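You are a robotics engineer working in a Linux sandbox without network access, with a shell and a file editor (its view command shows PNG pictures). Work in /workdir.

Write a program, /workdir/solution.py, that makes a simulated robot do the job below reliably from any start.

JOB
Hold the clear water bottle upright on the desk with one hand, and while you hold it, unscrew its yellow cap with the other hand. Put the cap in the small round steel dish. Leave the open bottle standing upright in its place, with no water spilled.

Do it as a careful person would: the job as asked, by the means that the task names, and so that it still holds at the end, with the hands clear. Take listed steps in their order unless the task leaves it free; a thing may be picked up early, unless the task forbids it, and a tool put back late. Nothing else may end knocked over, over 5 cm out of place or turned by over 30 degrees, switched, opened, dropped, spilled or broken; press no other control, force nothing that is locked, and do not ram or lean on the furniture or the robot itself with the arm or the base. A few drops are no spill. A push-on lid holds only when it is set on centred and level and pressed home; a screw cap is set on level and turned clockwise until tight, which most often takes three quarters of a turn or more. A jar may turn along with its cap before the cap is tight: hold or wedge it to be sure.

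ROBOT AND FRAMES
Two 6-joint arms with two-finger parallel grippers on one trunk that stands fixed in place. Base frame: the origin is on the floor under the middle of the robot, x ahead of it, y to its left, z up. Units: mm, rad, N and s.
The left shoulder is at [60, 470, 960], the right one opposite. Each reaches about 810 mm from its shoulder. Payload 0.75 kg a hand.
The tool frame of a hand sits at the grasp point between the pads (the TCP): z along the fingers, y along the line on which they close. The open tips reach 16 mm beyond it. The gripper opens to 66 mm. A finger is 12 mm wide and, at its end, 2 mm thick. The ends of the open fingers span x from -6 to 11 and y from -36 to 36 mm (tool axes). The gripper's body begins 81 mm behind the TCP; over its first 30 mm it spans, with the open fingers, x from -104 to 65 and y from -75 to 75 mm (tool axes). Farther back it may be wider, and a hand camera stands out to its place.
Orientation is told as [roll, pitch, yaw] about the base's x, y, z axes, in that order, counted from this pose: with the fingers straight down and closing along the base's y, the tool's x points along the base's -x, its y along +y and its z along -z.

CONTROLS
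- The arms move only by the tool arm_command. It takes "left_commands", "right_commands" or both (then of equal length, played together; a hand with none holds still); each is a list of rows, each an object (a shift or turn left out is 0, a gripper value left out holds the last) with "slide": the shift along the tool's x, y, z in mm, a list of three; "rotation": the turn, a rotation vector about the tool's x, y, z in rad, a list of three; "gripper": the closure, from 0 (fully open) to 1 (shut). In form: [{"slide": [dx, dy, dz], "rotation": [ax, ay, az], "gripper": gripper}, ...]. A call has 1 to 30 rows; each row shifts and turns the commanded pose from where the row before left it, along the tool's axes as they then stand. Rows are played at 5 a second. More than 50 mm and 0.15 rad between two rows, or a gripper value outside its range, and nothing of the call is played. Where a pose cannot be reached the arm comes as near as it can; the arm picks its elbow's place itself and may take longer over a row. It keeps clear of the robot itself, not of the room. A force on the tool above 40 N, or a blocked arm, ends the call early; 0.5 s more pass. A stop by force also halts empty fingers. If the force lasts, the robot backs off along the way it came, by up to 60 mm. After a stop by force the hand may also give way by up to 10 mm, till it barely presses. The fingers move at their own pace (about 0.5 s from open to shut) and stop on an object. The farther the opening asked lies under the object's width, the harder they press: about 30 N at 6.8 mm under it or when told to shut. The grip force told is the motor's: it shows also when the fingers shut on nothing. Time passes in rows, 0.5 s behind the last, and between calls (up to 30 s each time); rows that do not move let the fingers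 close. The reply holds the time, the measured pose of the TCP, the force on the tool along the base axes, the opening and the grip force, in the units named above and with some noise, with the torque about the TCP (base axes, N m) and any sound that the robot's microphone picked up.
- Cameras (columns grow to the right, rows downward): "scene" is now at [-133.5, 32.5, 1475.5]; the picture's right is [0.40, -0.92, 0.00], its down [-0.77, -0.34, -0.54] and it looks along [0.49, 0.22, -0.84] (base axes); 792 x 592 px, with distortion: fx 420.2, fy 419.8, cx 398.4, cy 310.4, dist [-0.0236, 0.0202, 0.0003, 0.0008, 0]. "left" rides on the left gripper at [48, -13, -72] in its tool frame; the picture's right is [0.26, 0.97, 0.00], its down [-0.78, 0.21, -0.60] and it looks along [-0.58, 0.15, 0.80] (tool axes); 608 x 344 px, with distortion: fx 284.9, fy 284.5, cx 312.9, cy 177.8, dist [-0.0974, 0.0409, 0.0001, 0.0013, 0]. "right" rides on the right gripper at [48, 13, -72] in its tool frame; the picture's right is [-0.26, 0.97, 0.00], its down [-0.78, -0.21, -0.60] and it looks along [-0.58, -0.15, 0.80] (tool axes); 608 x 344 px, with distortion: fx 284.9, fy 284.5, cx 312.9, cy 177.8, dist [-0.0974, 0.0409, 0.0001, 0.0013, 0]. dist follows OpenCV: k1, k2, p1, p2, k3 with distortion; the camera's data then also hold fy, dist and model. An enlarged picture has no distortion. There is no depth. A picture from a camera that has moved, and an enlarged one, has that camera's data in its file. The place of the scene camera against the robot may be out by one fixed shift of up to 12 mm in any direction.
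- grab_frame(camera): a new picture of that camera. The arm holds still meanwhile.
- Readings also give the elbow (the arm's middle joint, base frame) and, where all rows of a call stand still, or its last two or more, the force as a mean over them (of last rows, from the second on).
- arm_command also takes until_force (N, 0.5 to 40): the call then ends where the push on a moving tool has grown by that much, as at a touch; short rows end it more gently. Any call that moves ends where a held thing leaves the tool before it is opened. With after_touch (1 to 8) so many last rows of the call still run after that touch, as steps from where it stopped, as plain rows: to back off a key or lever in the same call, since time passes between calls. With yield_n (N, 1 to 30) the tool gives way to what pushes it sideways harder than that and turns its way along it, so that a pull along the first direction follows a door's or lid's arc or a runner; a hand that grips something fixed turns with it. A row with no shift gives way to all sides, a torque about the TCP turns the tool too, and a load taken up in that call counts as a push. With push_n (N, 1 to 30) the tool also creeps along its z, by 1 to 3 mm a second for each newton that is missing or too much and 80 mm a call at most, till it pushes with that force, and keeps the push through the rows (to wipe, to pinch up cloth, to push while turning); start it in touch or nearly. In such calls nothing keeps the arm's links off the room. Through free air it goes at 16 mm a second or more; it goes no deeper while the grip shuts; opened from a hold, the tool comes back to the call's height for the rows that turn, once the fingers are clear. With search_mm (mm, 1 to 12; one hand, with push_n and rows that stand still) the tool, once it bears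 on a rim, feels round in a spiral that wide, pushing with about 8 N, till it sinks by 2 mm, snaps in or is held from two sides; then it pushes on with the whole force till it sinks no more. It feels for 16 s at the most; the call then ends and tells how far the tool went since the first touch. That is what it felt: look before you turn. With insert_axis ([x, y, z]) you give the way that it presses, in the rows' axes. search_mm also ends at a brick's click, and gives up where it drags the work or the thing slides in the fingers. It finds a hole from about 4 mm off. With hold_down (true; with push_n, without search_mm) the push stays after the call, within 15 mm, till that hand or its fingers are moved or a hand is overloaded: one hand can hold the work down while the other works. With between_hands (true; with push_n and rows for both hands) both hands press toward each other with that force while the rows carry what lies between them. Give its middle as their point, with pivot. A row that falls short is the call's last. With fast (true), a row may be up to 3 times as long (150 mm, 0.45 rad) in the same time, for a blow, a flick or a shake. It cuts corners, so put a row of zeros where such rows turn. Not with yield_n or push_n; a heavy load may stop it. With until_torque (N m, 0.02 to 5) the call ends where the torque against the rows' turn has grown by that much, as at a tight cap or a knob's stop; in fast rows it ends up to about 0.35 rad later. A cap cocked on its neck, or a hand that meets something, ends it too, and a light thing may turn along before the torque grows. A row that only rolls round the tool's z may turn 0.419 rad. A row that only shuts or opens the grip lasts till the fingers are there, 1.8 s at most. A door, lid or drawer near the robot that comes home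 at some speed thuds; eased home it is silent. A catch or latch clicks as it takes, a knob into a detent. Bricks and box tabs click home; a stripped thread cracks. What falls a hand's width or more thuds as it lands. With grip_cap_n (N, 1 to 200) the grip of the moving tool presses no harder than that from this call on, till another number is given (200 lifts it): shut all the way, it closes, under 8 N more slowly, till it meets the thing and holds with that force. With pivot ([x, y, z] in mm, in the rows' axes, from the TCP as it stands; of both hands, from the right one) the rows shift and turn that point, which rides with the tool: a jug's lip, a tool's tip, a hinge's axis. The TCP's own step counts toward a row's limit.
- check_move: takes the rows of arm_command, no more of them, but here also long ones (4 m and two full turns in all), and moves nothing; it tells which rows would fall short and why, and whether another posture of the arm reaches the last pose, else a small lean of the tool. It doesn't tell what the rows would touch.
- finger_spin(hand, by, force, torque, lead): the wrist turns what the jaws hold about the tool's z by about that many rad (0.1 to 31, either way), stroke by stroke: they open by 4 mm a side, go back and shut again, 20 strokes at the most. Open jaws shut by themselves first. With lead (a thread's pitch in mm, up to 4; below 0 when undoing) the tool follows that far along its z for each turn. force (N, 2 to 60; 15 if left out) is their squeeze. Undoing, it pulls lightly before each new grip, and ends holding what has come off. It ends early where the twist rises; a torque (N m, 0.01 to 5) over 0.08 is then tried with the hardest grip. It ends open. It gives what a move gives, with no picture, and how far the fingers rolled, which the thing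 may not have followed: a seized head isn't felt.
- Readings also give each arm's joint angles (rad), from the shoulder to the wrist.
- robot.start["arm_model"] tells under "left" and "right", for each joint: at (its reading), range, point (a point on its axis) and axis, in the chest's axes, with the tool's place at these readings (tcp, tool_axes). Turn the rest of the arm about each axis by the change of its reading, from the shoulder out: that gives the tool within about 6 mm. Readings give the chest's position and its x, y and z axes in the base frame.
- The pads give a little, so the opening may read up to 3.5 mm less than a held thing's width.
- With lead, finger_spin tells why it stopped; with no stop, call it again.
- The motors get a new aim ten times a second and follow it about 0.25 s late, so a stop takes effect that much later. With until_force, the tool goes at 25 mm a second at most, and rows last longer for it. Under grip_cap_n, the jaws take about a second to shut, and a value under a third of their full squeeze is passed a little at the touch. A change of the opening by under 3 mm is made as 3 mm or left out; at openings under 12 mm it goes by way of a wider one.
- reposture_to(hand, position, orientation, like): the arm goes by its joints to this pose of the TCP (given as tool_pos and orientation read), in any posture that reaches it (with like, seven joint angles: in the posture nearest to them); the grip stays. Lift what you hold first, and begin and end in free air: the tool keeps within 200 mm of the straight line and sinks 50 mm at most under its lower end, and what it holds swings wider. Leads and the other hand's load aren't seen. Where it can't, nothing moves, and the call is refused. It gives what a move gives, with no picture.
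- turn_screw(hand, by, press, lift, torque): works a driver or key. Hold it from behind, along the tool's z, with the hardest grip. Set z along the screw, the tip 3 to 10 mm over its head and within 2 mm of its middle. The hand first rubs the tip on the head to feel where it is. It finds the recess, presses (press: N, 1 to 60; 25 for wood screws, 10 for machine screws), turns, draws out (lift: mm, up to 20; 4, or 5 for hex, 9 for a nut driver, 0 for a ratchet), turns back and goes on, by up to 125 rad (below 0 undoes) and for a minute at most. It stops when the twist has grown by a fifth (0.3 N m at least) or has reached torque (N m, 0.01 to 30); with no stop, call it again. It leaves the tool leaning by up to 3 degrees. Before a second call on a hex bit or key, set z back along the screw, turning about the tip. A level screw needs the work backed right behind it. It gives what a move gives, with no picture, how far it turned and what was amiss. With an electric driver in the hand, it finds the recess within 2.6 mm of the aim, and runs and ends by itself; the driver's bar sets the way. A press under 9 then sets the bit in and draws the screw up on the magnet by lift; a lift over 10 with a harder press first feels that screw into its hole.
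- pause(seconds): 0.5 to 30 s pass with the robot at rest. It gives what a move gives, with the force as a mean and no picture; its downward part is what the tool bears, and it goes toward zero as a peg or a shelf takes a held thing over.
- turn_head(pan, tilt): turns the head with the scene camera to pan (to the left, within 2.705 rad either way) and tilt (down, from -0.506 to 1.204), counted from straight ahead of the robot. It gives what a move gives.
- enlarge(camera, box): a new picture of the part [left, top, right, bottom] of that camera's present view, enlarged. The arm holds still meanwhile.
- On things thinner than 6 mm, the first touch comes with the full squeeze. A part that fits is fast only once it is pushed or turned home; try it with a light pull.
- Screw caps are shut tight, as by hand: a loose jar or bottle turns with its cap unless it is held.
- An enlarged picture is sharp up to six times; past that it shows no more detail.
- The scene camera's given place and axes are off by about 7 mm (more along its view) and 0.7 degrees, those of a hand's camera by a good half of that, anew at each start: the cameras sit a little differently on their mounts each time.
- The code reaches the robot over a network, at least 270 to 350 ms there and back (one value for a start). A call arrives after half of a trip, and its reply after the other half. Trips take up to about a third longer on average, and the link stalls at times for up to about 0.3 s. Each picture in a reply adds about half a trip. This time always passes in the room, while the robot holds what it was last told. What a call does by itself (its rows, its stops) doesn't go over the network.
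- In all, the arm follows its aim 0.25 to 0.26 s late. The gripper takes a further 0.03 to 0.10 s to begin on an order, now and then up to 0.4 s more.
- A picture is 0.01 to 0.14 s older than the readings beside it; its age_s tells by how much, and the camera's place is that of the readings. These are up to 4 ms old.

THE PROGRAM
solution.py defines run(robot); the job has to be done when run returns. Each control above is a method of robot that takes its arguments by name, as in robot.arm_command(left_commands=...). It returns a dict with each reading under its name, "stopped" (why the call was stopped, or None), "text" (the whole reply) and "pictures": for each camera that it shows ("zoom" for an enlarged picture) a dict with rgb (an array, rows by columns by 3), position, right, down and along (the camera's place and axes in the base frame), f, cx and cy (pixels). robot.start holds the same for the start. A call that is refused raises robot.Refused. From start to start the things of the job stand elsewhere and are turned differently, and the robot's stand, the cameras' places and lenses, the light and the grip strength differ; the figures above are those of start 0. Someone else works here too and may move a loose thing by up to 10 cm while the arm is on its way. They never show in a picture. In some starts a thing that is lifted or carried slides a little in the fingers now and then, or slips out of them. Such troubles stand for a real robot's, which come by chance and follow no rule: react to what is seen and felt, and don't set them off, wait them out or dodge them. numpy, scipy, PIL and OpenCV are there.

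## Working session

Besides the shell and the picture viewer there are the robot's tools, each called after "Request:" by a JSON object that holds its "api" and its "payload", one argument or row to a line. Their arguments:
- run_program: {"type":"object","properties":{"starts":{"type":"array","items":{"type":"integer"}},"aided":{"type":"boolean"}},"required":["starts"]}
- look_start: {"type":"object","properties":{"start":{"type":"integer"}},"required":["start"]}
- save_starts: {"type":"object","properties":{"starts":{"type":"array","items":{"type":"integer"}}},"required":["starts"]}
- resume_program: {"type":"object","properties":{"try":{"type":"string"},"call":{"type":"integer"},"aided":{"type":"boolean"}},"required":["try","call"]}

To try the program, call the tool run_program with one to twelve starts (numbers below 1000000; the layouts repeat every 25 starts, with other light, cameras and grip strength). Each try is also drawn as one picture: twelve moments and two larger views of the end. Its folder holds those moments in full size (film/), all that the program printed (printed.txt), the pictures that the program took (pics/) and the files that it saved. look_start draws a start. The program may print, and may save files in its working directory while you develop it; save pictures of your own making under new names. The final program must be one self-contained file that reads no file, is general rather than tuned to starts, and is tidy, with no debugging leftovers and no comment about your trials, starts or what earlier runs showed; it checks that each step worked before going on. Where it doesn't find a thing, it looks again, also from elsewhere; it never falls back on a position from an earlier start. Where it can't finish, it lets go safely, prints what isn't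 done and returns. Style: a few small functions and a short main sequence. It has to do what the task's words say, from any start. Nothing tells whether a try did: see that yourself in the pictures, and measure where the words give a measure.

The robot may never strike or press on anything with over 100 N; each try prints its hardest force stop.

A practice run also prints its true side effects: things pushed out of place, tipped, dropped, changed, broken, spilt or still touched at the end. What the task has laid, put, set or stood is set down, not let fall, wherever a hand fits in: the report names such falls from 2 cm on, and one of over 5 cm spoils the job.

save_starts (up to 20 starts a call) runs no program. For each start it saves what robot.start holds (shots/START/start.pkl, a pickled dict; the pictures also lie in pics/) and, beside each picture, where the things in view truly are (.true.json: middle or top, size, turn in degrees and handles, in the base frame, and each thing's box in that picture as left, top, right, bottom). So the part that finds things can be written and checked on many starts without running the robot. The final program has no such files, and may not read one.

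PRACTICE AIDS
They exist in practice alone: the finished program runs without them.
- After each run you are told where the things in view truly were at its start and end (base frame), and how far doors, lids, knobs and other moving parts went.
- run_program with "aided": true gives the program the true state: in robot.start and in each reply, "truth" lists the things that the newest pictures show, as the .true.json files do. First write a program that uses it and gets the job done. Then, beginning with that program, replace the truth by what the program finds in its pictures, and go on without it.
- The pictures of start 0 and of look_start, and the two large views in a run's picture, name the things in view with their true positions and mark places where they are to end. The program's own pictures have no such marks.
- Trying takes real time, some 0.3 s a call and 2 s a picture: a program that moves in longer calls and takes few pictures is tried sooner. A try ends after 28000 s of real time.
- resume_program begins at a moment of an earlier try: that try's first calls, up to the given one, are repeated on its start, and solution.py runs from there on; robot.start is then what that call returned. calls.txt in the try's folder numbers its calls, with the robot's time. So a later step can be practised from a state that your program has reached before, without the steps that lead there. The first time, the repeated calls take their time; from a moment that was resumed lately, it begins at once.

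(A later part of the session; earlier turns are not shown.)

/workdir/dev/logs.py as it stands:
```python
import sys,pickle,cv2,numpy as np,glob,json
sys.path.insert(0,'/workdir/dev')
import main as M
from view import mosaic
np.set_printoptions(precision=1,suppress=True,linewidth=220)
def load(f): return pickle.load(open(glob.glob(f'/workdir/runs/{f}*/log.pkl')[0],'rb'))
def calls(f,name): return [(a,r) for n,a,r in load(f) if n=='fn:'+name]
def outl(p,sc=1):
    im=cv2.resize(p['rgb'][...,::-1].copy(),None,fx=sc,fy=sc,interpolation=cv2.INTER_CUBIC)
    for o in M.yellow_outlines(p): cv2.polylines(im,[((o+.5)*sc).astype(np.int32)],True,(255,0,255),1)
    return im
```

View /tmp/a.png

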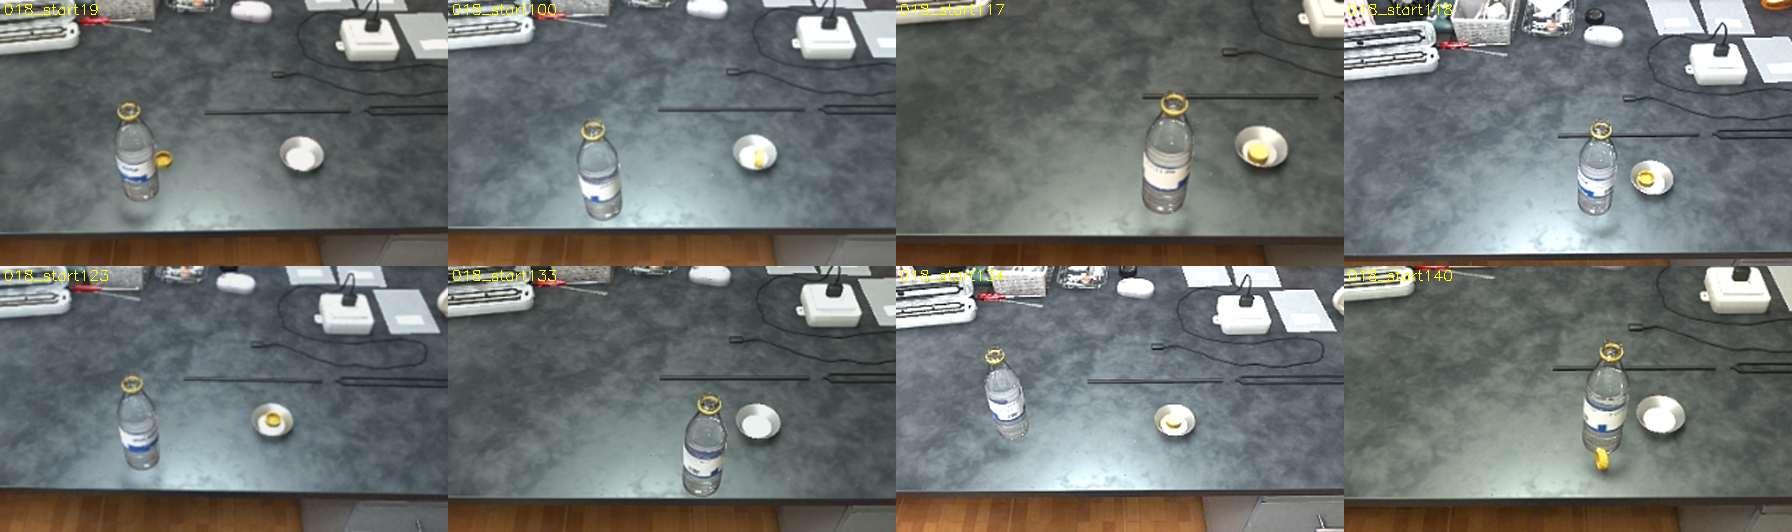

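```bash
cd /workdir && cat dev/main.py
```

```text
"""Hold the water bottle, unscrew its cap and put the cap in the steel dish.

Lengths are in mm and angles in rad, in the base frame unless said otherwise. The arms' readings are
less exact than the job needs, so each hand finds its target anew with its own camera.
"""
import warnings
from collections import namedtuple
from contextlib import suppress
from types import SimpleNamespace

import cv2
import numpy as np
from numpy.linalg import norm
from scipy.linalg import null_space
from scipy.ndimage import binary_propagation, map_coordinates
from scipy.optimize import least_squares
from scipy.spatial.transform import Rotation

UP = np.array([0., 0., 1.])
DESK, CAP_TOP, TRAVEL = 750., 966., 1060.  # heights
CAP_RADIUS, CAP_HEIGHT, THREAD_PITCH, THREAD_TURNS = 15.7, 13., 4., .75
# Outline of the cap with the ring under it, as (radius, height from its top).
CAP_SHAPE = np.array([(14.05, 0), (14.75, -.6), (15.3, -1.5), (15.65, -3), (15.75, -12.5), (15.5, -18.45)])
DISH_CIRCLES = ((39.3, 18.), (26.6, 0.))  # rim and floor, from the middle of the floor
DISH_FLOOR = DESK + 2

UPPER_ARM, FOREARM, SHOULDER_LIMIT = 305.94, 300., 1.415
# Usual lag of waist, shoulder and elbow when moving back and when moving on, and how far it may differ.
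LAG, LAG_SPREAD = np.array([(.0025, .038, .015), (-.0025, .008, 0)]), np.array([.01, .035, .03])
OPEN = 66.
PAD = np.array([2., 0., 11.])  # tool frame: the point between the pads by which a hand is steered
WRIST = np.array([0., 0., -200.])
# Tool frame: ends of the edges of one finger that the hand camera sees, with y from the finger's tip.
FINGER_EDGES = np.array([
    [(-2.02, -.14, 14), (-18.92, 4.62, -30)], [(-.72, 2.47, -8), (-11.31, 5.5, -35)],
    [(3.19, 2.48, -8), (7.07, 5.06, -30)], [(9.24, 3.6, 12), (16.07, 21.05, -25)],
    [(9.34, .24, 12), (15.75, 4.78, -25)], [(7.8, -.35, 16), (-.2, -.35, 16.07)]])
# Tool frame: balls (x, y, z, radius) that enclose the gripper.
GRIPPER = np.array([(3, 27, 8, 9), (3, -27, 8, 9), (-2, 36, -25, 22), (-2, -36, -25, 22), (-4, 42, -60, 30),
                    (-4, -42, -60, 30), (0, 50, -100, 40), (0, -50, -100, 40), (45, 0, -75, 28),
                    (-75, 0, -125, 38), (0, 0, -145, 42)], float)

Cap = namedtuple('Cap', 'place axis misfit')
Hold = namedtuple('Hold', 'drop rot depth')


class Failed(Exception):
    """The job can't be finished."""


# ---- Geometry

def unit(vector):
    return vector / norm(vector)


def apart(a, b):
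    """Level distance between two points."""
    return norm((a - b)[:2])


def turned(vector):
    return Rotation.from_rotvec(vector).as_matrix()


def frame(heading, tilt):
    """Tool axes with the fingers tilted from straight down toward the heading, and closing level."""
    return Rotation.from_euler('yz', [np.pi - tilt, heading]).as_matrix()


def circle(count):
    angles = np.linspace(0, 2 * np.pi, count, endpoint=False)
    return np.stack([np.cos(angles), np.sin(angles)], 1)


def grid(*axes):
    return np.stack(np.meshgrid(*axes), -1).reshape(-1, len(axes))


# ---- Pictures

def project(picture, points):
    rays = points - picture['position']
    depth = np.maximum(rays @ picture['along'], 1)
    x, y = rays @ picture['right'] / depth, rays @ picture['down'] / depth
    k1, k2, p1, p2, k3 = picture.get('dist', np.zeros(5))
    r2 = np.minimum(x * x + y * y, 3)
    gain = 1 + r2 * (k1 + r2 * (k2 + r2 * k3))
    x, y = x * gain + 2 * p1 * x * y + p2 * (r2 + 2 * x * x), y * gain + 2 * p2 * x * y + p1 * (r2 + 2 * y * y)
    return np.stack([picture['f'] * x + picture['cx'], picture.get('fy', picture['f']) * y + picture['cy']], -1)


def rays_through(picture, pixels):
    lens = np.array([[picture['f'], 0, picture['cx']], [0, picture['f'], picture['cy']], [0, 0, 1]])
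    flat = cv2.undistortPoints(pixels[:, None], lens, np.array(picture.get('dist', np.zeros(5))))[:, 0]
    rays = np.c_[flat, np.ones(len(flat))] @ np.array([picture['right'], picture['down'], picture['along']])
    return rays / norm(rays, axis=1, keepdims=True)


def match_edges(picture, curves, shifts, step, blur, signed=False, least_share=1.):
    """The shift that lays the curves best on edges in the picture, refined from the given ones, and its score.

    Signed curves count only where they run anticlockwise round something bright. What lies outside the
    picture or behind the cap doesn't lower the score, as long as the least share of the curves shows.
    """
    grey = np.log(picture['rgb'].min(2) + 10.)
    shown = np.ones_like(grey)
    for outline in yellow_outlines(picture):
        cv2.fillConvexPoly(shown, np.int32(outline), 0)
    shown = cv2.erode(shown, np.ones((7, 7)))
    for sigma in (blur, 1., .8):
        layers = shown, *np.gradient(cv2.GaussianBlur(grey, (0, 0), sigma))
        pixels = project(picture, curves + shifts[:, None, None])
        du, dv = np.moveaxis(np.gradient(pixels, axis=2), -1, 0)
        shows, gv, gu = (map_coordinates(layer, [pixels[..., 1], pixels[..., 0]], order=1) for layer in layers)
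        across = (shows * (gu * dv - gv * du) / (np.hypot(du, dv) + 1e-9) / (np.hypot(gu, gv) + .03)).mean(2)
        scores = np.where(signed, across, abs(across)).mean(1) / np.maximum(shows.mean((1, 2)), least_share)
        best, step = shifts[scores.argmax()], step / 3
        shifts = best + step * grid(*[np.arange(-5, 6)] * 3)
    return best, scores.max()


def find_dish(picture, near=None):
    """Middle of the dish's floor, close to a given place or anywhere on the desk; None if it isn't seen."""
    curves = np.concatenate([np.c_[radius * circle(36), np.full(36, height)].reshape(6, 6, 3)
                             for radius, height in DISH_CIRCLES])
    signed = np.arange(12) >= 6
    if near is None:
        places = grid(np.arange(280, 680, 4.), np.arange(-420, 200, 4.), [DISH_FLOOR])
        place, score = match_edges(picture, curves, places, 3., 1.5, signed)
        return on_level(picture, place, DISH_FLOOR) if score > .62 else None
    places = near + grid(np.arange(-60, 61, 3.), np.arange(-60, 61, 3.), np.arange(-24, 25, 6.))
    place, score = match_edges(picture, curves, places, 3., 2.5, signed, least_share=.5)
    return place if score > .55 else None


def on_level(picture, point, height):
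    """Where the line of sight through a point meets a height."""
    ray = point - picture['position']
    return picture['position'] + ray * (height - picture['position'][2]) / ray[2]


def yellow_outlines(picture, glare=False):
    """Convex outlines of the yellow patches, largest first; with glare, white that adjoins them counts too."""
    rgb = cv2.GaussianBlur(picture['rgb'], (0, 0), .8)
    hue, _, value = cv2.split(cv2.cvtColor(rgb, cv2.COLOR_RGB2HSV))
    yellowness = rgb[..., :2].min(2).astype(np.int16) - rgb[..., 2]
    least = np.maximum(np.clip(.4 * value, 14, 36), .45 * cv2.dilate(yellowness, np.ones((5, 5))))
    mask = (hue >= 18) & (hue <= 44) & (yellowness > least)
    if glare:
        mask = binary_propagation(mask, mask=mask | (rgb[..., :2].min(2) > 205))
        mask &= value > .45 * cv2.dilate(value * mask, np.ones((13, 13)))
    mask = cv2.morphologyEx(np.uint8(mask), cv2.MORPH_CLOSE, np.ones((5, 5)))
    contours = cv2.findContours(mask, cv2.RETR_EXTERNAL, cv2.CHAIN_APPROX_SIMPLE)[0]
    hulls = sorted(map(cv2.convexHull, contours), key=cv2.contourArea, reverse=True)
    return [hull[:, 0].astype(float) for hull in hulls[:20] if cv2.contourArea(hull) > 25]


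def fit_cap(picture, outline, axis=UP, stiffness=(1.5, 30), top_only=False):
    """Pose in which the cap on the bottle has this outline.

    The stiffness holds the axis near the given one, against leaning sideways and toward the camera.
    """
    ways, rays = circle(48), rays_through(picture, outline)
    distance = 2.2 * CAP_RADIUS / norm(rays[:, None] - rays, axis=2).max()
    guess = picture['position'] + distance * unit(rays.mean(0)) - axis * CAP_SHAPE[-1, 1] / 2
    sideways = unit(np.cross(axis, rays.mean(0)))
    leans = np.array([sideways, np.cross(axis, sideways)])
    body = (CAP_SHAPE[:, 1, None, None] * axis + CAP_SHAPE[:, 0, None, None] * (ways @ leans)).reshape(-1, 3)
    footward = unit(project(picture, guess - axis) - project(picture, guess))
    used = ways[ways @ footward < .55] if top_only else ways
    seen = (outline @ used.T).max(0)

    def misfit(pose):
        spin = turned(np.cross(axis, pose[3:] @ leans))
        extent = (project(picture, pose[:3] + body @ spin.T) @ used.T).max(0)
        return np.r_[(extent - seen) * distance / picture['f'], pose[3:] * stiffness]

    pose = np.r_[guess, 0, 0]
    for loss, scale in (('soft_l1', 1.), ('cauchy', .1 + distance / 1500)):
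        fit = least_squares(misfit, pose, x_scale=[1, 1, 1, .03, .03], loss=loss, f_scale=scale, max_nfev=20)
        pose = fit.x
    return Cap(pose[:3], unit(axis + pose[3:] @ leans), np.percentile(np.abs(fit.fun[:-2]), 75))


def find_cap(picture, near, **how):
    """The cap on the bottle, close to a given place; None if it isn't seen."""
    outlines = yellow_outlines(picture)[:4] + yellow_outlines(picture, glare=True)[:4]
    caps = [fit_cap(picture, outline, **how) for outline in outlines]
    caps = [cap for cap in caps if cap.misfit < 1 and apart(cap.place, near) < 140 and abs((cap.place - near)[2]) < 45]
    return min(caps, key=lambda cap: cap.misfit, default=None)


def size_error(picture, point, height):
    """How badly a point that was placed by its seen size fits a height over the working part of the desk."""
    place = on_level(picture, point, height)
    if not (260 < place[0] < 720 and abs(place[1]) < 650):
        return np.inf
    return abs(np.log(norm(point - picture['position']) / norm(place - picture['position'])))


def spot_bottle(picture):
    """The top of the bottle's cap, anywhere on the desk; None if it isn't seen."""
    caps = [fit_cap(picture, outline, stiffness=(15, 15)) for outline in yellow_outlines(picture)]
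    caps = [cap for cap in caps if cap.misfit < 2.5 and size_error(picture, cap.place, CAP_TOP) < .25]
    best = min(caps, key=lambda cap: cap.misfit + 5 * size_error(picture, cap.place, CAP_TOP), default=None)
    return best and on_level(picture, best.place, CAP_TOP)


def loose_caps(picture):
    """For each yellow patch, the middle of a cap as wide. Its shape doesn't count, as glare may whiten the top."""
    for outline in yellow_outlines(picture):
        rays = rays_through(picture, outline)
        ahead = unit(rays.mean(0))
        across = null_space([ahead])
        centre, radius = cv2.minEnclosingCircle(np.float32(picture['f'] * rays @ across / (rays @ ahead)[:, None]))
        yield picture['position'] + (picture['f'] * ahead + across @ centre) * (CAP_RADIUS + 1) / (radius + .3)


def find_loose_cap(picture, near):
    """The middle of the cap that lies close to a given place; None if it isn't seen."""
    caps = [cap for cap in loose_caps(picture) if apart(cap, near) < 110 and abs((cap - near)[2]) < 35]
    return min(caps, key=lambda cap: norm(cap - near), default=None)


def is_in_dish(picture, near):
    """Whether the dish is seen close to a given place, with the cap in it."""
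    dish = find_dish(picture, near)
    return dish is not None and any(apart(on_level(picture, cap, dish[2] + 8), dish) < 27
                                    for cap in loose_caps(picture))


def is_ring(picture, patch, bottle):
    """Whether a yellow patch lies where the ring on the open bottle's neck should be."""
    return apart(on_level(picture, patch, CAP_TOP - 16), bottle) < 45


def spot_loose_cap(picture, bottle):
    """The cap lying anywhere on the desk and whether it is in the dish; None if it isn't seen."""
    caps = [cap for cap in loose_caps(picture)
            if size_error(picture, cap, DESK + 8) < .3 and not is_ring(picture, cap, bottle)]
    if not caps:
        return None
    cap = on_level(picture, min(caps, key=lambda cap: apart(cap, bottle)), DESK + 8)
    return cap, is_in_dish(picture, cap)


def is_bare(picture, spot, up_to):
    """Whether the picture shows nothing but plain desk around a spot, and from there on up to some x."""
    grey = np.log(cv2.GaussianBlur(picture['rgb'].mean(2), (0, 0), 1) + 10)
    area = spot + grid(np.arange(-50, max(up_to - spot[0], 35), 2.), np.arange(-35, 36, 2.), [0])
    return map_coordinates(np.hypot(*np.gradient(grey)), project(picture, area).T[::-1], order=1, cval=1).max() < .07


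# ---- Arms

class Hand:
    """One arm, steered by the point between its pads.

    Waist, shoulder and elbow stop short of their command by a lag that depends on the way they last
    moved. The lags are measured after each move and allowed for in the next.
    """

    def __init__(self, robot, name):
        self.robot, self.name, self.side = robot, name, 1 if name == 'left' else -1
        self.shoulder = np.add(robot.start['arm_model'][name]['point'][1], robot.start['chest position'])
        self.lag, self.sense = LAG.copy(), np.zeros(3, int)
        self.read(robot.start)
        self.aim, self.rot, self.droop = (self.tcp, self.axes), self.axes, np.zeros(3)
        self.held = None  # middle and axis of the cap that it carries, in the tool frame
        self.camera_shift = self.calibrate(robot.start['pictures'][name])

    def read(self, reply):
        self.tcp = np.array(reply[self.name + '_tool_pos'])
        self.axes = Rotation.from_euler('xyz', reply[self.name + '_orientation']).as_matrix() * [-1, 1, -1]
        self.point = self.tcp + self.axes @ PAD
        self.angles = self.solve(self.tcp + self.axes @ WRIST)
        self.width = reply[self.name + '_gripper_width']
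        self.joints = np.array(reply[self.name + '_joint angles'])

    def calibrate(self, picture):
        """How far the hand camera truly sits from its given place, from the fingers in its picture."""
        share = np.linspace(0, 1, 16)[:, None]
        edges = FINGER_EDGES[:, None, 0] * (1 - share) + FINGER_EDGES[:, None, 1] * share + [0, self.width / 2, 0]
        curves = self.tcp + np.concatenate([edges, edges * [1, -1, 1]]) @ self.axes.T
        return -match_edges(picture, curves, grid(*[np.arange(-12., 13)] * 3), 1., 2.)[0] @ self.axes

    def look(self):
        picture = self.robot.grab_frame(camera=self.name)['pictures'][self.name]
        return {**picture, 'position': picture['position'] + self.axes @ self.camera_shift}

    def heading_to(self, point):
        return np.arctan2(*(point - self.shoulder)[1::-1])

    def solve(self, wrist):
        """Waist angle, upper arm's angle from upright and elbow's bend that bring the wrist to a place."""
        offset = wrist - self.shoulder
        span = min(norm(offset), UPPER_ARM + FOREARM - .01)
        at_shoulder = np.arccos((span ** 2 + UPPER_ARM ** 2 - FOREARM ** 2) / (2 * span * UPPER_ARM))
        at_wrist = np.arccos((span ** 2 + FOREARM ** 2 - UPPER_ARM ** 2) / (2 * span * FOREARM))
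        return np.array([self.heading_to(wrist), np.arccos(unit(offset)[2]) - at_shoulder, at_shoulder + at_wrist])
< truncated lines 303-476 >
...None:
            return None
        rot = rot if gap == far else hold.rot
        x, y, _ = np.median(axes[-3:], axis=0) @ rot
        rot = rot @ turned(np.arctan(y / x) * UP * (gap < 50))
        holder.settle(top - 10 * UP + (hold.depth - gap) * rot[:, 2] * [1, 1, 0], rot, within=5 if gap else 2)
        cap = find_cap(holder.look(), top, top_only=True)
        if cap is None or gap < far and apart(cap.place, top) > 30:
            return None
        top = cap.place
        if gap > 50:
            axes.append(cap.axis)
    return top


def let_go(job):
    """Open the hand that holds the bottle, rise to where the bottle is thin, back away and park."""
    hand, job.holder = job.holder, None
    hand.grip(OPEN)
    hand.settle(np.r_[hand.point[:2], CAP_TOP - 15], within=10, pace=8)
    hand.move(hand.within_reach(hand.point - 90 * hand.rot[:, 2] + 20 * UP, hand.rot), pace=15)
    hand.park()


def hold_bottle(job):
    """Grip the bottle with one hand; gives the other one, which is the right hand wherever that can turn the cap."""
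    left, right = job.left, job.right
    for _ in range(4):
        top = search(job.robot, (left, right), spot_bottle, 'bottle')
        to_left, to_right = apart(top, left.shoulder), apart(top, right.shoulder)
        holder, turner = (left, right) if to_right < max(to_left, 685) and to_left > 465 else (right, left)
        if plan_hold(holder, turner, top) is None:
            raise Failed('the bottle is out of reach')
        top = close_in(holder, turner, top)
        if top is None or plan_hold(holder, turner, top) is None:
            holder.park()
            continue
        drop, _, depth = plan_hold(holder, turner, top)
        place = top - drop * UP + depth * holder.rot[:, 2] * [1, 1, 0]
        job.holder, job.bottle = holder, top
        holder.settle(np.r_[place[:2], top[2] - 35], pace=8)
        holder.settle(place, within=4, pace=6)
        holder.grip(0, force=20)
        if holder.width > 40:
            return turner
        let_go(job)
    raise Failed("the bottle can't be gripped")


# ---- Unscrewing

def plan_strokes(hand, top):
    """The least tilt at which the hand can swing well about the cap, and how far to either side."""
    heading, best = hand.heading_to(top), None
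    for tilt in (0, .25, .35, .45, .55, .65, .75, .85, .95, 1.05):
        sweeps = np.arange(.25, .8, .05) if tilt else [1.45]
        sweeps = [sweep for sweep in sweeps if hand.reaches(top + 8 * UP, frame(heading + sweep, tilt))]
        if sweeps and (best is None or sweeps[-1] > best[1]):
            best = tilt, sweeps[-1]
        if best and best[1] > .58:
            break
    return best


def straddle(hand, cap, heading, tilt, sink, square_up):
    """Set the open fingers around the cap, so far below its top and square to its axis; gives the cap as last seen."""
    for _ in range(5):
        hand.settle(cap.place - sink * cap.axis, turned(np.cross(UP, cap.axis)) @ frame(heading, tilt), pace=22)
        if square_up:
            seen = find_cap(hand.look(), cap.place)
        else:
            seen = find_cap(hand.look(), cap.place, axis=cap.axis, stiffness=(100, 100), top_only=True)
        if seen is None:
            heading += .12 * np.sign(hand.heading_to(cap.place) - heading)
            continue
        askew, cap = norm(seen.axis - cap.axis), seen
        if norm(cap.place - sink * cap.axis - hand.point) < 2.4 and askew < .035:
            return cap
    if seen is None or norm(cap.place - sink * cap.axis - hand.point) > 4:
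        raise Failed("the fingers can't be set around the cap")
    return cap


def yellow_length(hand, axis):
    """How long the cap and the ring under it look along their axis, in mm."""
    picture = hand.look()
    middle, lower = project(picture, hand.point - np.outer([5, 6], axis))
    near = [o for o in yellow_outlines(picture) if norm(o.mean(0) - middle) < 110 and np.ptp(o[:, 0]) > 25]
    if not near:
        raise Failed("the cap isn't seen between the fingers")
    return np.ptp(np.concatenate(near) @ unit(lower - middle)) / norm(lower - middle)


def comes_off(hand, axis):
    """Pull lightly, and see whether the cap leaves the ring behind."""
    start, length = hand.point, yellow_length(hand, axis)
    hand.try_move(start + 10 * UP, hand.rot, pace=5)
    if hand.point[2] > start[2] + 4 and abs(yellow_length(hand, axis) - length) > 2.5:
        return True
    hand.move(start, pace=5, free=False)
    return False


def look_down_on(hand, top):
    """The cap as the hand that is to turn it sees it from above."""
    tilt, sweep = plan_strokes(hand, top)
    for share in (1, 0, -1):
        rot = frame(hand.heading_to(top) + share * sweep, tilt)
        for place in (top - 80 * rot[:, 2] + 40 * UP, top - 65 * rot[:, 2]):
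            hand.move(hand.within_reach(place, rot), rot)
        cap = find_cap(hand.look(), top)
        if cap is not None and plan_strokes(hand, cap.place):
            return cap._replace(axis=UP)
    raise Failed("the cap isn't seen within reach")


def unscrew(job, hand):
    """Turn the cap stroke by stroke until it lifts off."""
    cap = look_down_on(hand, job.bottle)
    job.bottle, heading = cap.place, hand.heading_to(cap.place)
    tilt, sweep = plan_strokes(hand, cap.place)
    hand.grip(56)
    rot = frame(heading + sweep, tilt)
    hand.settle(hand.within_reach(cap.place + 18 * UP, rot), rot, within=5)
    sink, rise = 5 - 2.5 * np.sin(tilt), THREAD_PITCH * sweep / np.pi
    cap = straddle(hand, cap, heading + sweep, tilt, sink, square_up=True)
    end, end_rot, end_axis = hand.point, hand.rot, cap.axis
    for stroke in range(1, int(8 / sweep)):
        deeper = min((stroke - 1) * rise, 3)  # the fingers go lower on the cap as it rises from the ring
        cap = straddle(hand, cap, heading - sweep, tilt, sink + deeper, square_up=stroke == 1)
        hand.grip(0)
        if not hand.grips_cap():
            raise Failed("the cap can't be gripped")
        held = (cap.place - CAP_HEIGHT / 2 * cap.axis - hand.point) @ hand.axes, cap.axis @ hand.axes
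        hand.move(end + (min(stroke * rise, 5) - deeper) * UP, end_rot, pace=18, free=False)
        if stroke * sweep / np.pi > THREAD_TURNS and comes_off(hand, end_axis):
            hand.held, job.is_open = held, True
            hand.move(hand.within_reach(hand.point + 15 * UP, hand.rot, 592.), pace=6)
            hand.rise(TRAVEL - 30)
            return
        hand.grip(56)
    raise Failed("the cap doesn't come off")


# ---- Bringing the cap to the dish

def obstacles_of(job, dish_size=0):
    """Balls (x, y, z, radius) round the bottle, the hand that holds it and, if a size is given, the dish."""
    balls = [(*job.bottle[:2], z, 34 if z < 910 else 22) for z in np.arange(DESK + 10, CAP_TOP, 20)]
    if job.holder:
        balls += list(job.holder.balls(job.holder.point, job.holder.rot))
    if dish_size:
        balls.append((*job.dish, dish_size))
    return np.array(balls)


def way_down(hand, target, rot):
    """Places on the way down to a target on the desk. An empty hand hovers to one side, for a better view."""
    hover = target + rot @ [0 if hand.carries() else 25, 0, -120]
    return np.array([hand.within_reach(np.r_[hover[:2], TRAVEL - 30], rot), hover, target])


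def best_frame(hand, target, obstacles, wish=lambda rot: 0):
    """Cost and tool axes of the best way down to a place on the desk: in reach, clear, and as wished."""
    options = []
    for turn, tilt in grid(np.linspace(-1.5, 1.5, 13), np.linspace(-.6, .6, 13)):
        rot = frame(hand.heading_to(target) + turn, tilt)
        way = way_down(hand, target, rot)
        forearm = hand.links(hand.solve(target + rot @ (WRIST - PAD)))[2]
        if hand.reaches(way[1], rot) and hand.reaches(way[2], rot) and forearm[:, 0] @ rot[:, 2] > .25:
            balls = np.concatenate([hand.balls(place, rot) for place in (*np.linspace(*way[:2], 4), way[1:].mean(0), way[2])])
            room = (norm(balls[:, None, :3] - obstacles[:, :3], axis=2) - balls[:, None, 3] - obstacles[:, 3]).min()
            if room > 0:
                options.append(((max(45 - room, 0) / 15) ** 2 + .1 * abs(turn) + 2 * tilt ** 2 + wish(rot), rot))
    return min(options, key=lambda option: option[0], default=(np.inf, None))


def come_over(hand, target, obstacles, wish=lambda rot: 0):
    """Bring the hand to hover over a place on the desk."""
    rot = best_frame(hand, target, obstacles, wish)[1]
    if rot is None:
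        raise Failed(f'the {hand.name} hand has no clear way down to the desk')
    entry, hover, _ = way_down(hand, target, rot)
    hand.rise(entry[2])
    halfway = (hand.point + entry) / 2
    upright = frame(hand.heading_to(halfway), 0)
    hand.move(hand.within_reach(halfway, upright), upright)
    hand.move(entry, rot)
    hand.settle(hover, within=6, pace=22)


def level_cap(hand):
    """A wish for poses in which the carried cap lies level."""
    return lambda rot: norm((rot @ hand.held[1])[:2]) ** 2


def set_down(hand, spot):
    """Lower the cap till it is just over a spot, let it go and back off."""
    middle, axis = (hand.axes @ vector for vector in hand.held)
    place = spot - middle + (CAP_HEIGHT / 2 * abs(axis[2]) + CAP_RADIUS * norm(axis[:2]) + 3) * UP
    hand.settle(place + 18 * UP, within=3)
    if hand.carries():
        hand.move(place, pace=6, free=False)
        hand.grip(hand.width + 10)
    hand.held = None
    hand.move(hand.point + 25 * UP, pace=8)
    hand.move(spot - 130 * hand.rot[:, 2])


def put_in_dish(job, hand):
    """Set the carried cap in the dish; True if it is then seen to lie there."""
    obstacles, wish = obstacles_of(job), level_cap(hand)
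    for nudge in (0, 0, 30, -30):
        aim = job.dish + nudge * hand.rot[:, 0] * [1, 1, 0]
        come_over(hand, aim + 12 * UP, obstacles, wish)
        seen = find_dish(hand.look(), job.dish)
        if seen is not None:
            if apart(seen, aim) > 35:
                come_over(hand, seen + 12 * UP, obstacles, wish)
            hand.settle(seen - 80 * hand.rot[:, 2], within=4)
            seen = find_dish(hand.look(), seen)
        if not hand.carries():
            return False
        if seen is not None:
            job.dish = seen
            set_down(hand, seen)
            return is_in_dish(hand.look(), seen)
        hand.rise()
        job.dish = search(job.robot, [hand], find_dish, 'dish')
    raise Failed("the dish isn't seen from above")


def lay_down(job, hand, takers):
    """Set the carried cap on a bare spot of the desk that these hands all get down to; gives the spot."""
    obstacles, on_desk = obstacles_of(job, 42), min(job.bottle[0], job.dish[0])
    job.robot.turn_head(pan=0, tilt=.85)
    picture = job.robot.grab_frame(camera='scene')['pictures']['scene']
    spots = grid(on_desk + np.array([-60, -30, 0, 30]), np.arange(-120, 121, 30), [DESK])
    costs = [sum(best_frame(taker, spot + 10 * UP, obstacles)[0] for taker in takers)
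             + (0 if is_bare(picture, spot, on_desk) else 5 if spot[0] >= on_desk else np.inf) for spot in spots]
    spot = spots[np.argmin(costs)] + (job.bottle[2] - CAP_TOP) * UP
    come_over(hand, spot + 10 * UP, obstacles, level_cap(hand))
    if not hand.carries():
        return None
    set_down(hand, spot)
    return spot + CAP_HEIGHT / 2 * UP


def pick_up(job, cap):
    """Take the cap from the desk, with the right hand if that gets at it."""
    obstacles = obstacles_of(job, 20)
    hand = job.right if best_frame(job.right, cap, obstacles)[0] < 6 else job.left
    hand.grip(52)
    come_over(hand, cap, obstacles)
    for back in (55, 22, 0):
        cap = find_loose_cap(hand.look(), cap)
        if cap is None or not hand.reaches(cap, hand.rot, .4):
            return
        if back:
            hand.settle(cap + 3 * UP - back * hand.rot[:, 2], within=2 + back / 25)
    hand.move(cap + UP, pace=6, free=False)
    hand.grip(0)
    hand.held = (cap - hand.point) @ hand.axes, UP @ hand.axes
    hand.move(hand.point + 25 * UP, pace=8)
    hand.move(cap - 120 * hand.rot[:, 2])


def bring_to_dish(job):
    """Bring the cap to the dish from wherever it is. The left hand passes it to the right by way of the desk."""
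    left, right, laid = job.left, job.right, None
    for _ in range(9):
        if right.carries():
            if put_in_dish(job, right):
                return
            continue
        clear_hands(job)
        if left.carries():
            laid = lay_down(job, left, (left, right))
        elif laid is not None:
            pick_up(job, laid)
            laid = None
        else:
            job.is_open = False  # unless the cap is found on the desk, it may have dropped back on the neck
            cap, in_dish = search(job.robot, (right, left), lambda picture: spot_loose_cap(picture, job.bottle), 'cap')
            job.is_open = True
            if in_dish:
                return
            pick_up(job, cap)
    raise Failed("the cap can't be brought to the dish")


# ---- The job

def clear_hands(job):
    """Let go of the bottle and park the hands; one that carries the cap only makes room."""
    for hand in (job.left, job.right):
        if hand is job.holder:
            continue
        if not hand.carries():
            hand.park()
        elif job.holder:
            aside = np.array([job.bottle[0], job.bottle[1] + 170 * hand.side, TRAVEL])
            hand.move(hand.within_reach(aside, hand.rot))
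    if job.holder:
        let_go(job)


def check_bottle(job):
    """See that the open bottle stands in its place, by the ring on its neck."""
    def spot_ring(picture):
        return any(is_ring(picture, patch, job.bottle) for patch in loose_caps(picture)) or None

    search(job.robot, [job.left], spot_ring, 'open bottle, upright in its place,')


def make_safe(job):
    """Lay the cap down or leave it where it is, and get the hands clear."""
    for hand in (job.left, job.right):
        with suppress(Failed, job.robot.Refused):
            if hand.carries():
                lay_down(job, hand, [hand])
            elif hand is not job.holder:
                hand.grip(OPEN)
    with suppress(Failed, job.robot.Refused):
        clear_hands(job)


def do_job(job):
    """One attempt at what is left of the job."""
    clear_hands(job)
    job.dish = search(job.robot, [job.right], find_dish, 'dish')
    if not job.is_open:
        turner = hold_bottle(job)
        unscrew(job, turner)
    bring_to_dish(job)
    clear_hands(job)
    check_bottle(job)


def run(robot):
    job = SimpleNamespace(robot=robot, left=Hand(robot, 'left'), right=Hand(robot, 'right'), holder=None, is_open=False)
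    for _ in range(3):
        try:
            return do_job(job)
        except (Failed, robot.Refused) as reason:
            print(f'Setback: {reason}.')
            make_safe(job)
    print('Not done:', "the cap or the bottle isn't seen in its place." if job.is_open else "the cap isn't in the dish.")
```

```bash
cd /workdir && sed -n 300,480p dev/main.py
```

```text
        at_wrist = np.arccos((span ** 2 + FOREARM ** 2 - UPPER_ARM ** 2) / (2 * span * FOREARM))
        return np.array([self.heading_to(wrist), np.arccos(unit(offset)[2]) - at_shoulder, at_shoulder + at_wrist])

    def links(self, angles):
        """Elbow, wrist and the forearm's axes."""
        upper, fore = Rotation.from_euler('yz', [(angles[1], angles[0]), (angles[1] + angles[2], angles[0])]).as_matrix()
        elbow = self.shoulder + UPPER_ARM * upper[:, 2]
        return elbow, elbow + FOREARM * fore[:, 2], fore

    def reaches(self, point, rot, bend=.55):
        angles = self.solve(point + rot @ (WRIST - PAD))
        return angles[1] < SHOULDER_LIMIT - .01 and bend < angles[2] < 2.7

    def within_reach(self, point, rot, span=582.):
        """The point, drawn in level toward the shoulder if the arm would be stretched there."""
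        offset = point + rot @ (WRIST - PAD) - self.shoulder
        excess = norm(offset[:2]) - np.sqrt(span ** 2 - offset[2] ** 2)
        return point - max(excess, 0) * unit(offset * [1, 1, 0])

    def balls(self, point, rot):
        """Balls (x, y, z, radius) that enclose gripper and forearm in a pose."""
        elbow, wrist, _ = self.links(self.solve(point + rot @ (WRIST - PAD)))
        centres = np.r_[point + (GRIPPER[:, :3] - PAD) @ rot.T, np.linspace(wrist, elbow, 7)]
        return np.c_[centres, np.r_[GRIPPER[:, 3], np.full(7, 45.)]]

    def rows_to(self, tcp, axes):
        """Rows that take the commanded pose to this one."""
        start, start_axes = self.aim
        turn = Rotation.from_matrix(start_axes.T @ axes).as_rotvec()
        count = int(max(norm(tcp - start) / 48, norm(turn) / .145)) + 1
        self.aim = tcp, axes
        return [{'slide': ((tcp - start) / count @ start_axes @ turned(turn * i / count)).tolist(),
                 'rotation': (turn / count).tolist()} for i in range(count)]

    def send(self, rows, **options):
        """Play the rows; False if they were stopped."""
        for i in range(0, len(rows), 30):
            reply = self.robot.arm_command(**{self.name + '_commands': rows[i:i + 30]}, **options)
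            self.read(reply)
            if reply['stopped']:
                self.aim, self.rot, self.droop = (self.tcp, self.axes), self.axes, np.zeros(3)
                return False
        return True

    def learn(self, ordered):
        """After a free move, bring the lags halfway to those just seen, and the droop to the rest of the error."""
        usual = LAG[self.sense, range(3)]
        lag = np.clip(self.angles - ordered, usual - LAG_SPREAD, usual + LAG_SPREAD)
        waist, shoulder, elbow = (lag - self.lag[self.sense, range(3)]) / 2
        self.lag += [0, -elbow / 2, elbow]
        self.lag[self.sense[:2], [0, 1]] += waist, shoulder + elbow / 2
        _, wrist, forearm = self.links(ordered + lag)
        expected = wrist + forearm @ self.links(ordered)[2].T @ self.aim[1] @ (PAD - WRIST)
        self.droop = (self.droop + np.clip(self.point - expected, -15, 15)) / 2

    def path_to(self, point, rot, pace):
        """Rows for a straight move with the lags allowed for, and the joint angles that the last one orders."""
        turn = Rotation.from_matrix(rot @ self.rot.T).as_rotvec()
        count = int(max(norm(point - self.point), norm(turn) * 200) / pace) + 1
        rows, last = [], self.angles
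        for share in np.arange(1, count + 1) / count:
            axes = turned(turn * share) @ self.rot
            place = self.within_reach(self.point + (point - self.point) * share - self.droop, axes, 599.)
            wanted = self.solve(place + axes @ (WRIST - PAD))
            self.sense, last = np.where(abs(wanted - last) > 5e-4, wanted > last, self.sense), wanted
            ordered = np.minimum(wanted - self.lag[self.sense, range(3)], [3, SHOULDER_LIMIT, 2.88])
            _, wrist, forearm = self.links(ordered)
            axes = forearm @ self.links(wanted)[2].T @ axes
            rows += self.rows_to(wrist - axes @ WRIST, axes)
        return rows, ordered

    def try_move(self, point, rot, pace):
        """Go straight to a pose at so many mm a row; the joint angles ordered, or None if it was stopped."""
        rows, ordered = self.path_to(point, rot, pace)
        self.rot = rot
        return ordered if self.send(rows + [{}]) else None

    def move(self, point, rot=None, pace=25, free=True):
        """Go to a pose, more slowly after a stop, which friction alone may cause. Not free means in touch."""
        rot = self.rot if rot is None else rot
        for slower in (1, 2, 3):
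            ordered = self.try_move(point, rot, pace / slower)
            if ordered is not None:
                return self.learn(ordered) if free else None
        raise Failed(f'the {self.name} arm is blocked')

    def settle(self, point, rot=None, within=2., pace=15):
        """Go to a pose and correct until the reading agrees."""
        for _ in range(8):
            self.move(point, rot, pace)
            if norm(point - self.point) < within:
                return

    def swing(self, point, rot):
        """Go to a pose in free air by the joints."""
        tcp, before = point - rot @ PAD, self.angles
        with warnings.catch_warnings():
            warnings.simplefilter('ignore')
            orientation = Rotation.from_matrix(rot * [-1, 1, -1]).as_euler('xyz')
        self.read(self.robot.reposture_to(hand=self.name, position=tcp.tolist(), orientation=orientation.tolist(),
                                          like=(self.joints * [1, 1, 1, 1, 0, 1, 0]).tolist()))
        ordered = self.solve(tcp + rot @ WRIST)
        self.aim, self.rot, self.sense = (tcp, rot), rot, (ordered > before).astype(int)
        self.learn(ordered)

    def grip(self, opening, force=200):
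        self.send([{'gripper': 1 - opening / OPEN}, {}, {}], grip_cap_n=force)

    def rise(self, height=TRAVEL):
        if self.point[2] < height - 10:
            self.move(self.within_reach(np.r_[self.point[:2], height], self.rot))

    def park(self):
        place = np.array([290, 400 * self.side, 1130.])
        if norm(self.point - place) > 25:
            self.rise(TRAVEL + 30)
            self.swing(place, frame(self.heading_to(place), 0))

    def grips_cap(self):
        return 9 < self.width < 34

    def carries(self):
        return self.held is not None and self.grips_cap()


def search(robot, hands, detect, what):
    """Look for a thing with the scene camera, then from above with these hands' cameras."""
    for pan, tilt in ((0, .85), (-.35, .95), (.35, .95)):
        robot.turn_head(pan=pan, tilt=tilt)
        found = detect(robot.grab_frame(camera='scene')['pictures']['scene'])
        if found is not None:
            return found
    for hand in hands:
        for x, y in ((400, 260), (420, 80), (400, 420)):
            place = np.array([x, y * hand.side, TRAVEL + 20])
            hand.rise()
            rot = frame(hand.heading_to(place), 0)
            hand.move(hand.within_reach(place, rot), rot)
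            found = detect(hand.look())
            if found is not None:
                break
        if not hand.carries():
            hand.park()
        if found is not None:
            return found
    raise Failed(f"the {what} can't be found")


# ---- Holding the bottle

# Ways to hold the bottle, best first: height, the hand's tilt, and how far the pad point lies past its axis.
HOLDS = ((850, 1.45, 23), (865, 1.45, 23), (880, 1.37, 20), (888, 1.37, 14), (912, 1.42, 11), (915, 1.42, 4))


def plan_hold(holder, turner, top):
    """The best way to hold the bottle, swung aside if the turning hand has to tilt; None if there is none."""
    strokes = plan_strokes(turner, top)
    if strokes is None:
        return None
    for height, tilt, depth in HOLDS:
        for aside in min(strokes[0], .6) * np.array([1, .5, 0]):
            rot = frame(holder.heading_to(top) - holder.side * aside, tilt)
            if holder.reaches(top - (CAP_TOP - height) * UP + depth * rot[:, 2], rot, .45 if aside else .32):
                return Hold(CAP_TOP - height, rot, depth)
    return None


def close_in(holder, turner, top):
    """Bring the open fingers around the cap from the side; its top as last seen, or None if it was lost."""
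    far = min(190, apart(top, holder.shoulder) - 330)
    rot = frame(holder.heading_to(top), 1.42)
    holder.swing(top - (far + 20) * rot[:, 2] * [1, 1, 0] + 110 * UP, rot)
    axes = [UP]
    for gap in (far, 110, 65, 30, 0):
        hold = plan_hold(holder, turner, top)
        if hold is None:
            return None
        rot = rot if gap == far else hold.rot
        x, y, _ = np.median(axes[-3:], axis=0) @ rot
        rot = rot @ turned(np.arctan(y / x) * UP * (gap < 50))
        holder.settle(top - 10 * UP + (hold.depth - gap) * rot[:, 2] * [1, 1, 0], rot, within=5 if gap else 2)
```

```bash
cd /workdir && cat dev/wrap.py dev/drop.py dev/build.sh dev/brief.sh dev/report.py; ls; ls tries 2>/dev/null | tail -20
```

```text
# ================= development logging (not part of the final program)
import pickle as _pk, functools as _ft, traceback as _tb, time as _time
np.set_printoptions(precision=1, suppress=True, linewidth=220)
_LOG = []
def _tr(r):
    out = []
    for t in r.get('truth', []):
        if t['name'] in ('water bottle','lid','steel screw dish'): out.append(f"{t['name'][0]}{[round(v) for v in t['centre']]} y{t.get('yaw',0):.0f} t{t.get('tilt')}")
    return ' '.join(out)
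class _Proxy:
    def __init__(s, robot): s._r = robot; s.start = robot.start; s.Refused = robot.Refused; s.n = 0
    def __getattr__(s, name):
        def call(**k):
            r = getattr(s._r, name)(**k); s.n += 1; s.last = r
            _LOG.append((name, k, r))
            extra = [l for l in r['text'].split('\n') if not l.startswith(('time', 'left_', 'right_', 'chest', 'head')) and 'joints allow' not in l and 'stops so far' not in l and 'stopped in' not in l] if name in ('arm_command', 'reposture_to') else ''
            if name in ('grab_frame', 'enlarge'): print(f'#{s.n} PIC {k["camera"]}', _tr(r), flush=True)
            elif r['stopped'] or extra: print(f'#{s.n} !! {name} stopped={r["stopped"]}', extra)
            return r
        return call
def _fmt(v):
    if isinstance(v, Hand): return v.name
    if isinstance(v, Cap): return f'Cap({v.place}, ax{np.degrees(v.axis[:2])}, {v.misfit:.2f})'
    if isinstance(v, (tuple, list)): return '(' + ', '.join(map(_fmt, v)) + ')'
    if isinstance(v, np.ndarray) and v.shape == (3, 3): return f'rot(z={np.degrees(np.arctan2(-v[0,1],v[1,1])):.0f},t={np.degrees(np.arccos(-v[2,2])):.0f})'
    if isinstance(v, float): return f'{v:.2f}'
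    return str(v)
def _trace(name):
    f = globals().get(name)
    if f is None: return
    @_ft.wraps(f)
    def g(*a, **k):
        t = _time.process_time(); r = f(*a, **k)
        _LOG.append(('fn:' + name, [x for x in a if isinstance(x, (dict, np.ndarray, float, int))] + [k], tuple(r) if isinstance(r, Cap) else r if isinstance(r, (np.ndarray, float)) else None))
        print(f'   {name} -> {_fmt(r)}  [{_time.process_time() - t:.1f}s]'); return r
    globals()[name] = g
for _n in ('find_dish match_edges find_cap spot_bottle find_loose_cap yellow_length comes_off hold_bottle unscrew '
           'put_in_dish pick_up close_in spot_loose_cap is_in_dish lay_down check_bottle').split(): _trace(_n)
def _trace_m(name):
    f = getattr(Hand, name)
    def g(s, *a, **k):
        r = f(s, *a, **k); L = s.robot.last
        if name == 'grip': print(f'#{s.robot.n} {s.name} grip {a} {k} -> w={s.width} F={L[s.name + "_gripper_force"]} at {s.point}')
        else: print(f'#{s.robot.n} t={L["time"]:.0f} {s.name[0]} {name} {a[0]} {_fmt(s.rot)} err {s.point - a[0]} lag {(s.lag.T * 1000).round().astype(int).tolist()} s{s.sense} F{L[s.name + "_wrist_force"]} Tz {L[s.name + "_torque"][2]} w{s.width}' + ('' if k.get('free', True) else ' CONTACT'))
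        return r
    setattr(Hand, name, g)
for _n in ('move', 'swing', 'grip'): _trace_m(_n)
_run = run
def run(robot):
    print('start', _tr(robot.start)); _LOG.append(('start', {}, robot.start))
    try: _run(_Proxy(robot))
    except Exception: print(_tb.format_exc())
    print('END '+'='*2600)
    _pk.dump(_LOG, open('log.pkl', 'wb'))

_mv = Hand.move; _cnt = [0]
def _move(s, *a, **k):
    r = _mv(s, *a, **k)
    if s.carries():
        _cnt[0] += 1
        if _cnt[0] == 1 + int(abs(s.robot.start['right_tool_pos'][2]) * 10) % 6:
            print('FORCED DROP at', s.point, 'move', _cnt[0]); s.grip(42); s.grip(0)
    return r
Hand.move = _move
#!/bin/bash
cd /workdir; cat dev/main.py dev/wrap.py > solution.py; python3 -m py_compile solution.py && echo built
#!/bin/bash
# usage: brief.sh run [from] [to]
sed -n "${2:-1},${3:-999}p" /workdir/runs/$1/printed.txt | grep -v match_edges | sed -E 's/ lag \[\[.*\]\] s\[[01 ]*\]//; s/  \[[0-9.]+s\]//; s/ s\[[0-9, -]+\] y-90 t0//; s/ +/ /g' | cut -c1-200
from logs import *
import re,os
ims=[]
for d in sorted(sum((glob.glob(f'/workdir/runs/{a}*') for a in sys.argv[1:]),[]),key=lambda d:(d.split('/')[-1][:3],int(d.split('start')[1].split('_')[0]))):
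    L=pickle.load(open(d+'/log.pkl','rb')); txt=open(d+'/printed.txt').read()
    tr={}; B=[]; 
    for n,k,r in L:
        if isinstance(r,dict) and 'truth' in r and n in('start','grab_frame'):
            for t in r['truth']:
                tr.setdefault(t['name'],[]).append(t)
    line=os.path.basename(d)
    if tr:
        b=tr['water bottle']; c=np.array([t['centre'] for t in b]); 
        line+=f" bottle{c[0][:2]} maxmove {np.linalg.norm(c-c[0],axis=1).max():.0f} maxz {c[:,2].max():.0f} tilt {max(t.get('tilt') or 0 for t in b)} yaw {np.ptp(np.unwrap([t['yaw'] for t in b],period=360)):.0f}"
        ds=np.array([t['centre'] for t in tr['steel screw dish']]); l=tr['lid'][-1]
        line+=f" dishmove {np.linalg.norm(ds[-1]-ds[0]):.0f} cap-dish {np.array(l['centre'])-ds[-1]} t{l.get('tilt')}"
    print(line)
    ev=[]
    for l in txt.split('\n'):
        l=l.strip()
        if m:=re.match(r'(comes_off|put_in_dish|is_in_dish) -> (\w+)',l): ev.append(m[1][:3]+':'+m[2][0])
        elif m:=re.match(r'(find_cap|find_dish|spot_bottle|find_loose_cap|close_in|spot_loose_cap) -> None',l): ev.append(m[1]+'?')
        elif m:=re.match(r'spot_loose_cap -> (\(.*?\))  ',l): ev.append('loose'+re.sub(' +',' ',m[1]))
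        elif m:=re.match(r'lay_down -> (.*?)  \[\d',l): ev.append('lay'+re.sub(' +',' ',m[1]))
        elif m:=re.match(r'#\d+ (\w)\w+ grip \(0,\).* w=([\d.]+)',l): ev.append(f'{m[1]}{m[2]}')
        elif '!!' in l: ev.append('\n      '+l[:170]+'\n     ')
        elif l.startswith(('FORCED','Not done','Traceback','Setback')) or 'Error' in l: ev.append('\n      '+l)
    print('     ',' '.join(ev))
    P=[r['pictures'][k['camera']] for n,k,r in L if n=='grab_frame']
    sc=[r['pictures']['scene'] for n,k,r in L if n=='grab_frame' and k['camera']=='scene'][-1]
    im=cv2.resize(sc['rgb'][215:405,250:570,::-1],None,fx=1.4,fy=1.4,interpolation=cv2.INTER_CUBIC); cv2.putText(im,os.path.basename(d),(3,14),0,.5,(0,255,255),1); ims.append(im)
mosaic(ims,4,'/tmp/a.png')
__pycache__
dev
pics
runs
shots
solution.py
start0
```

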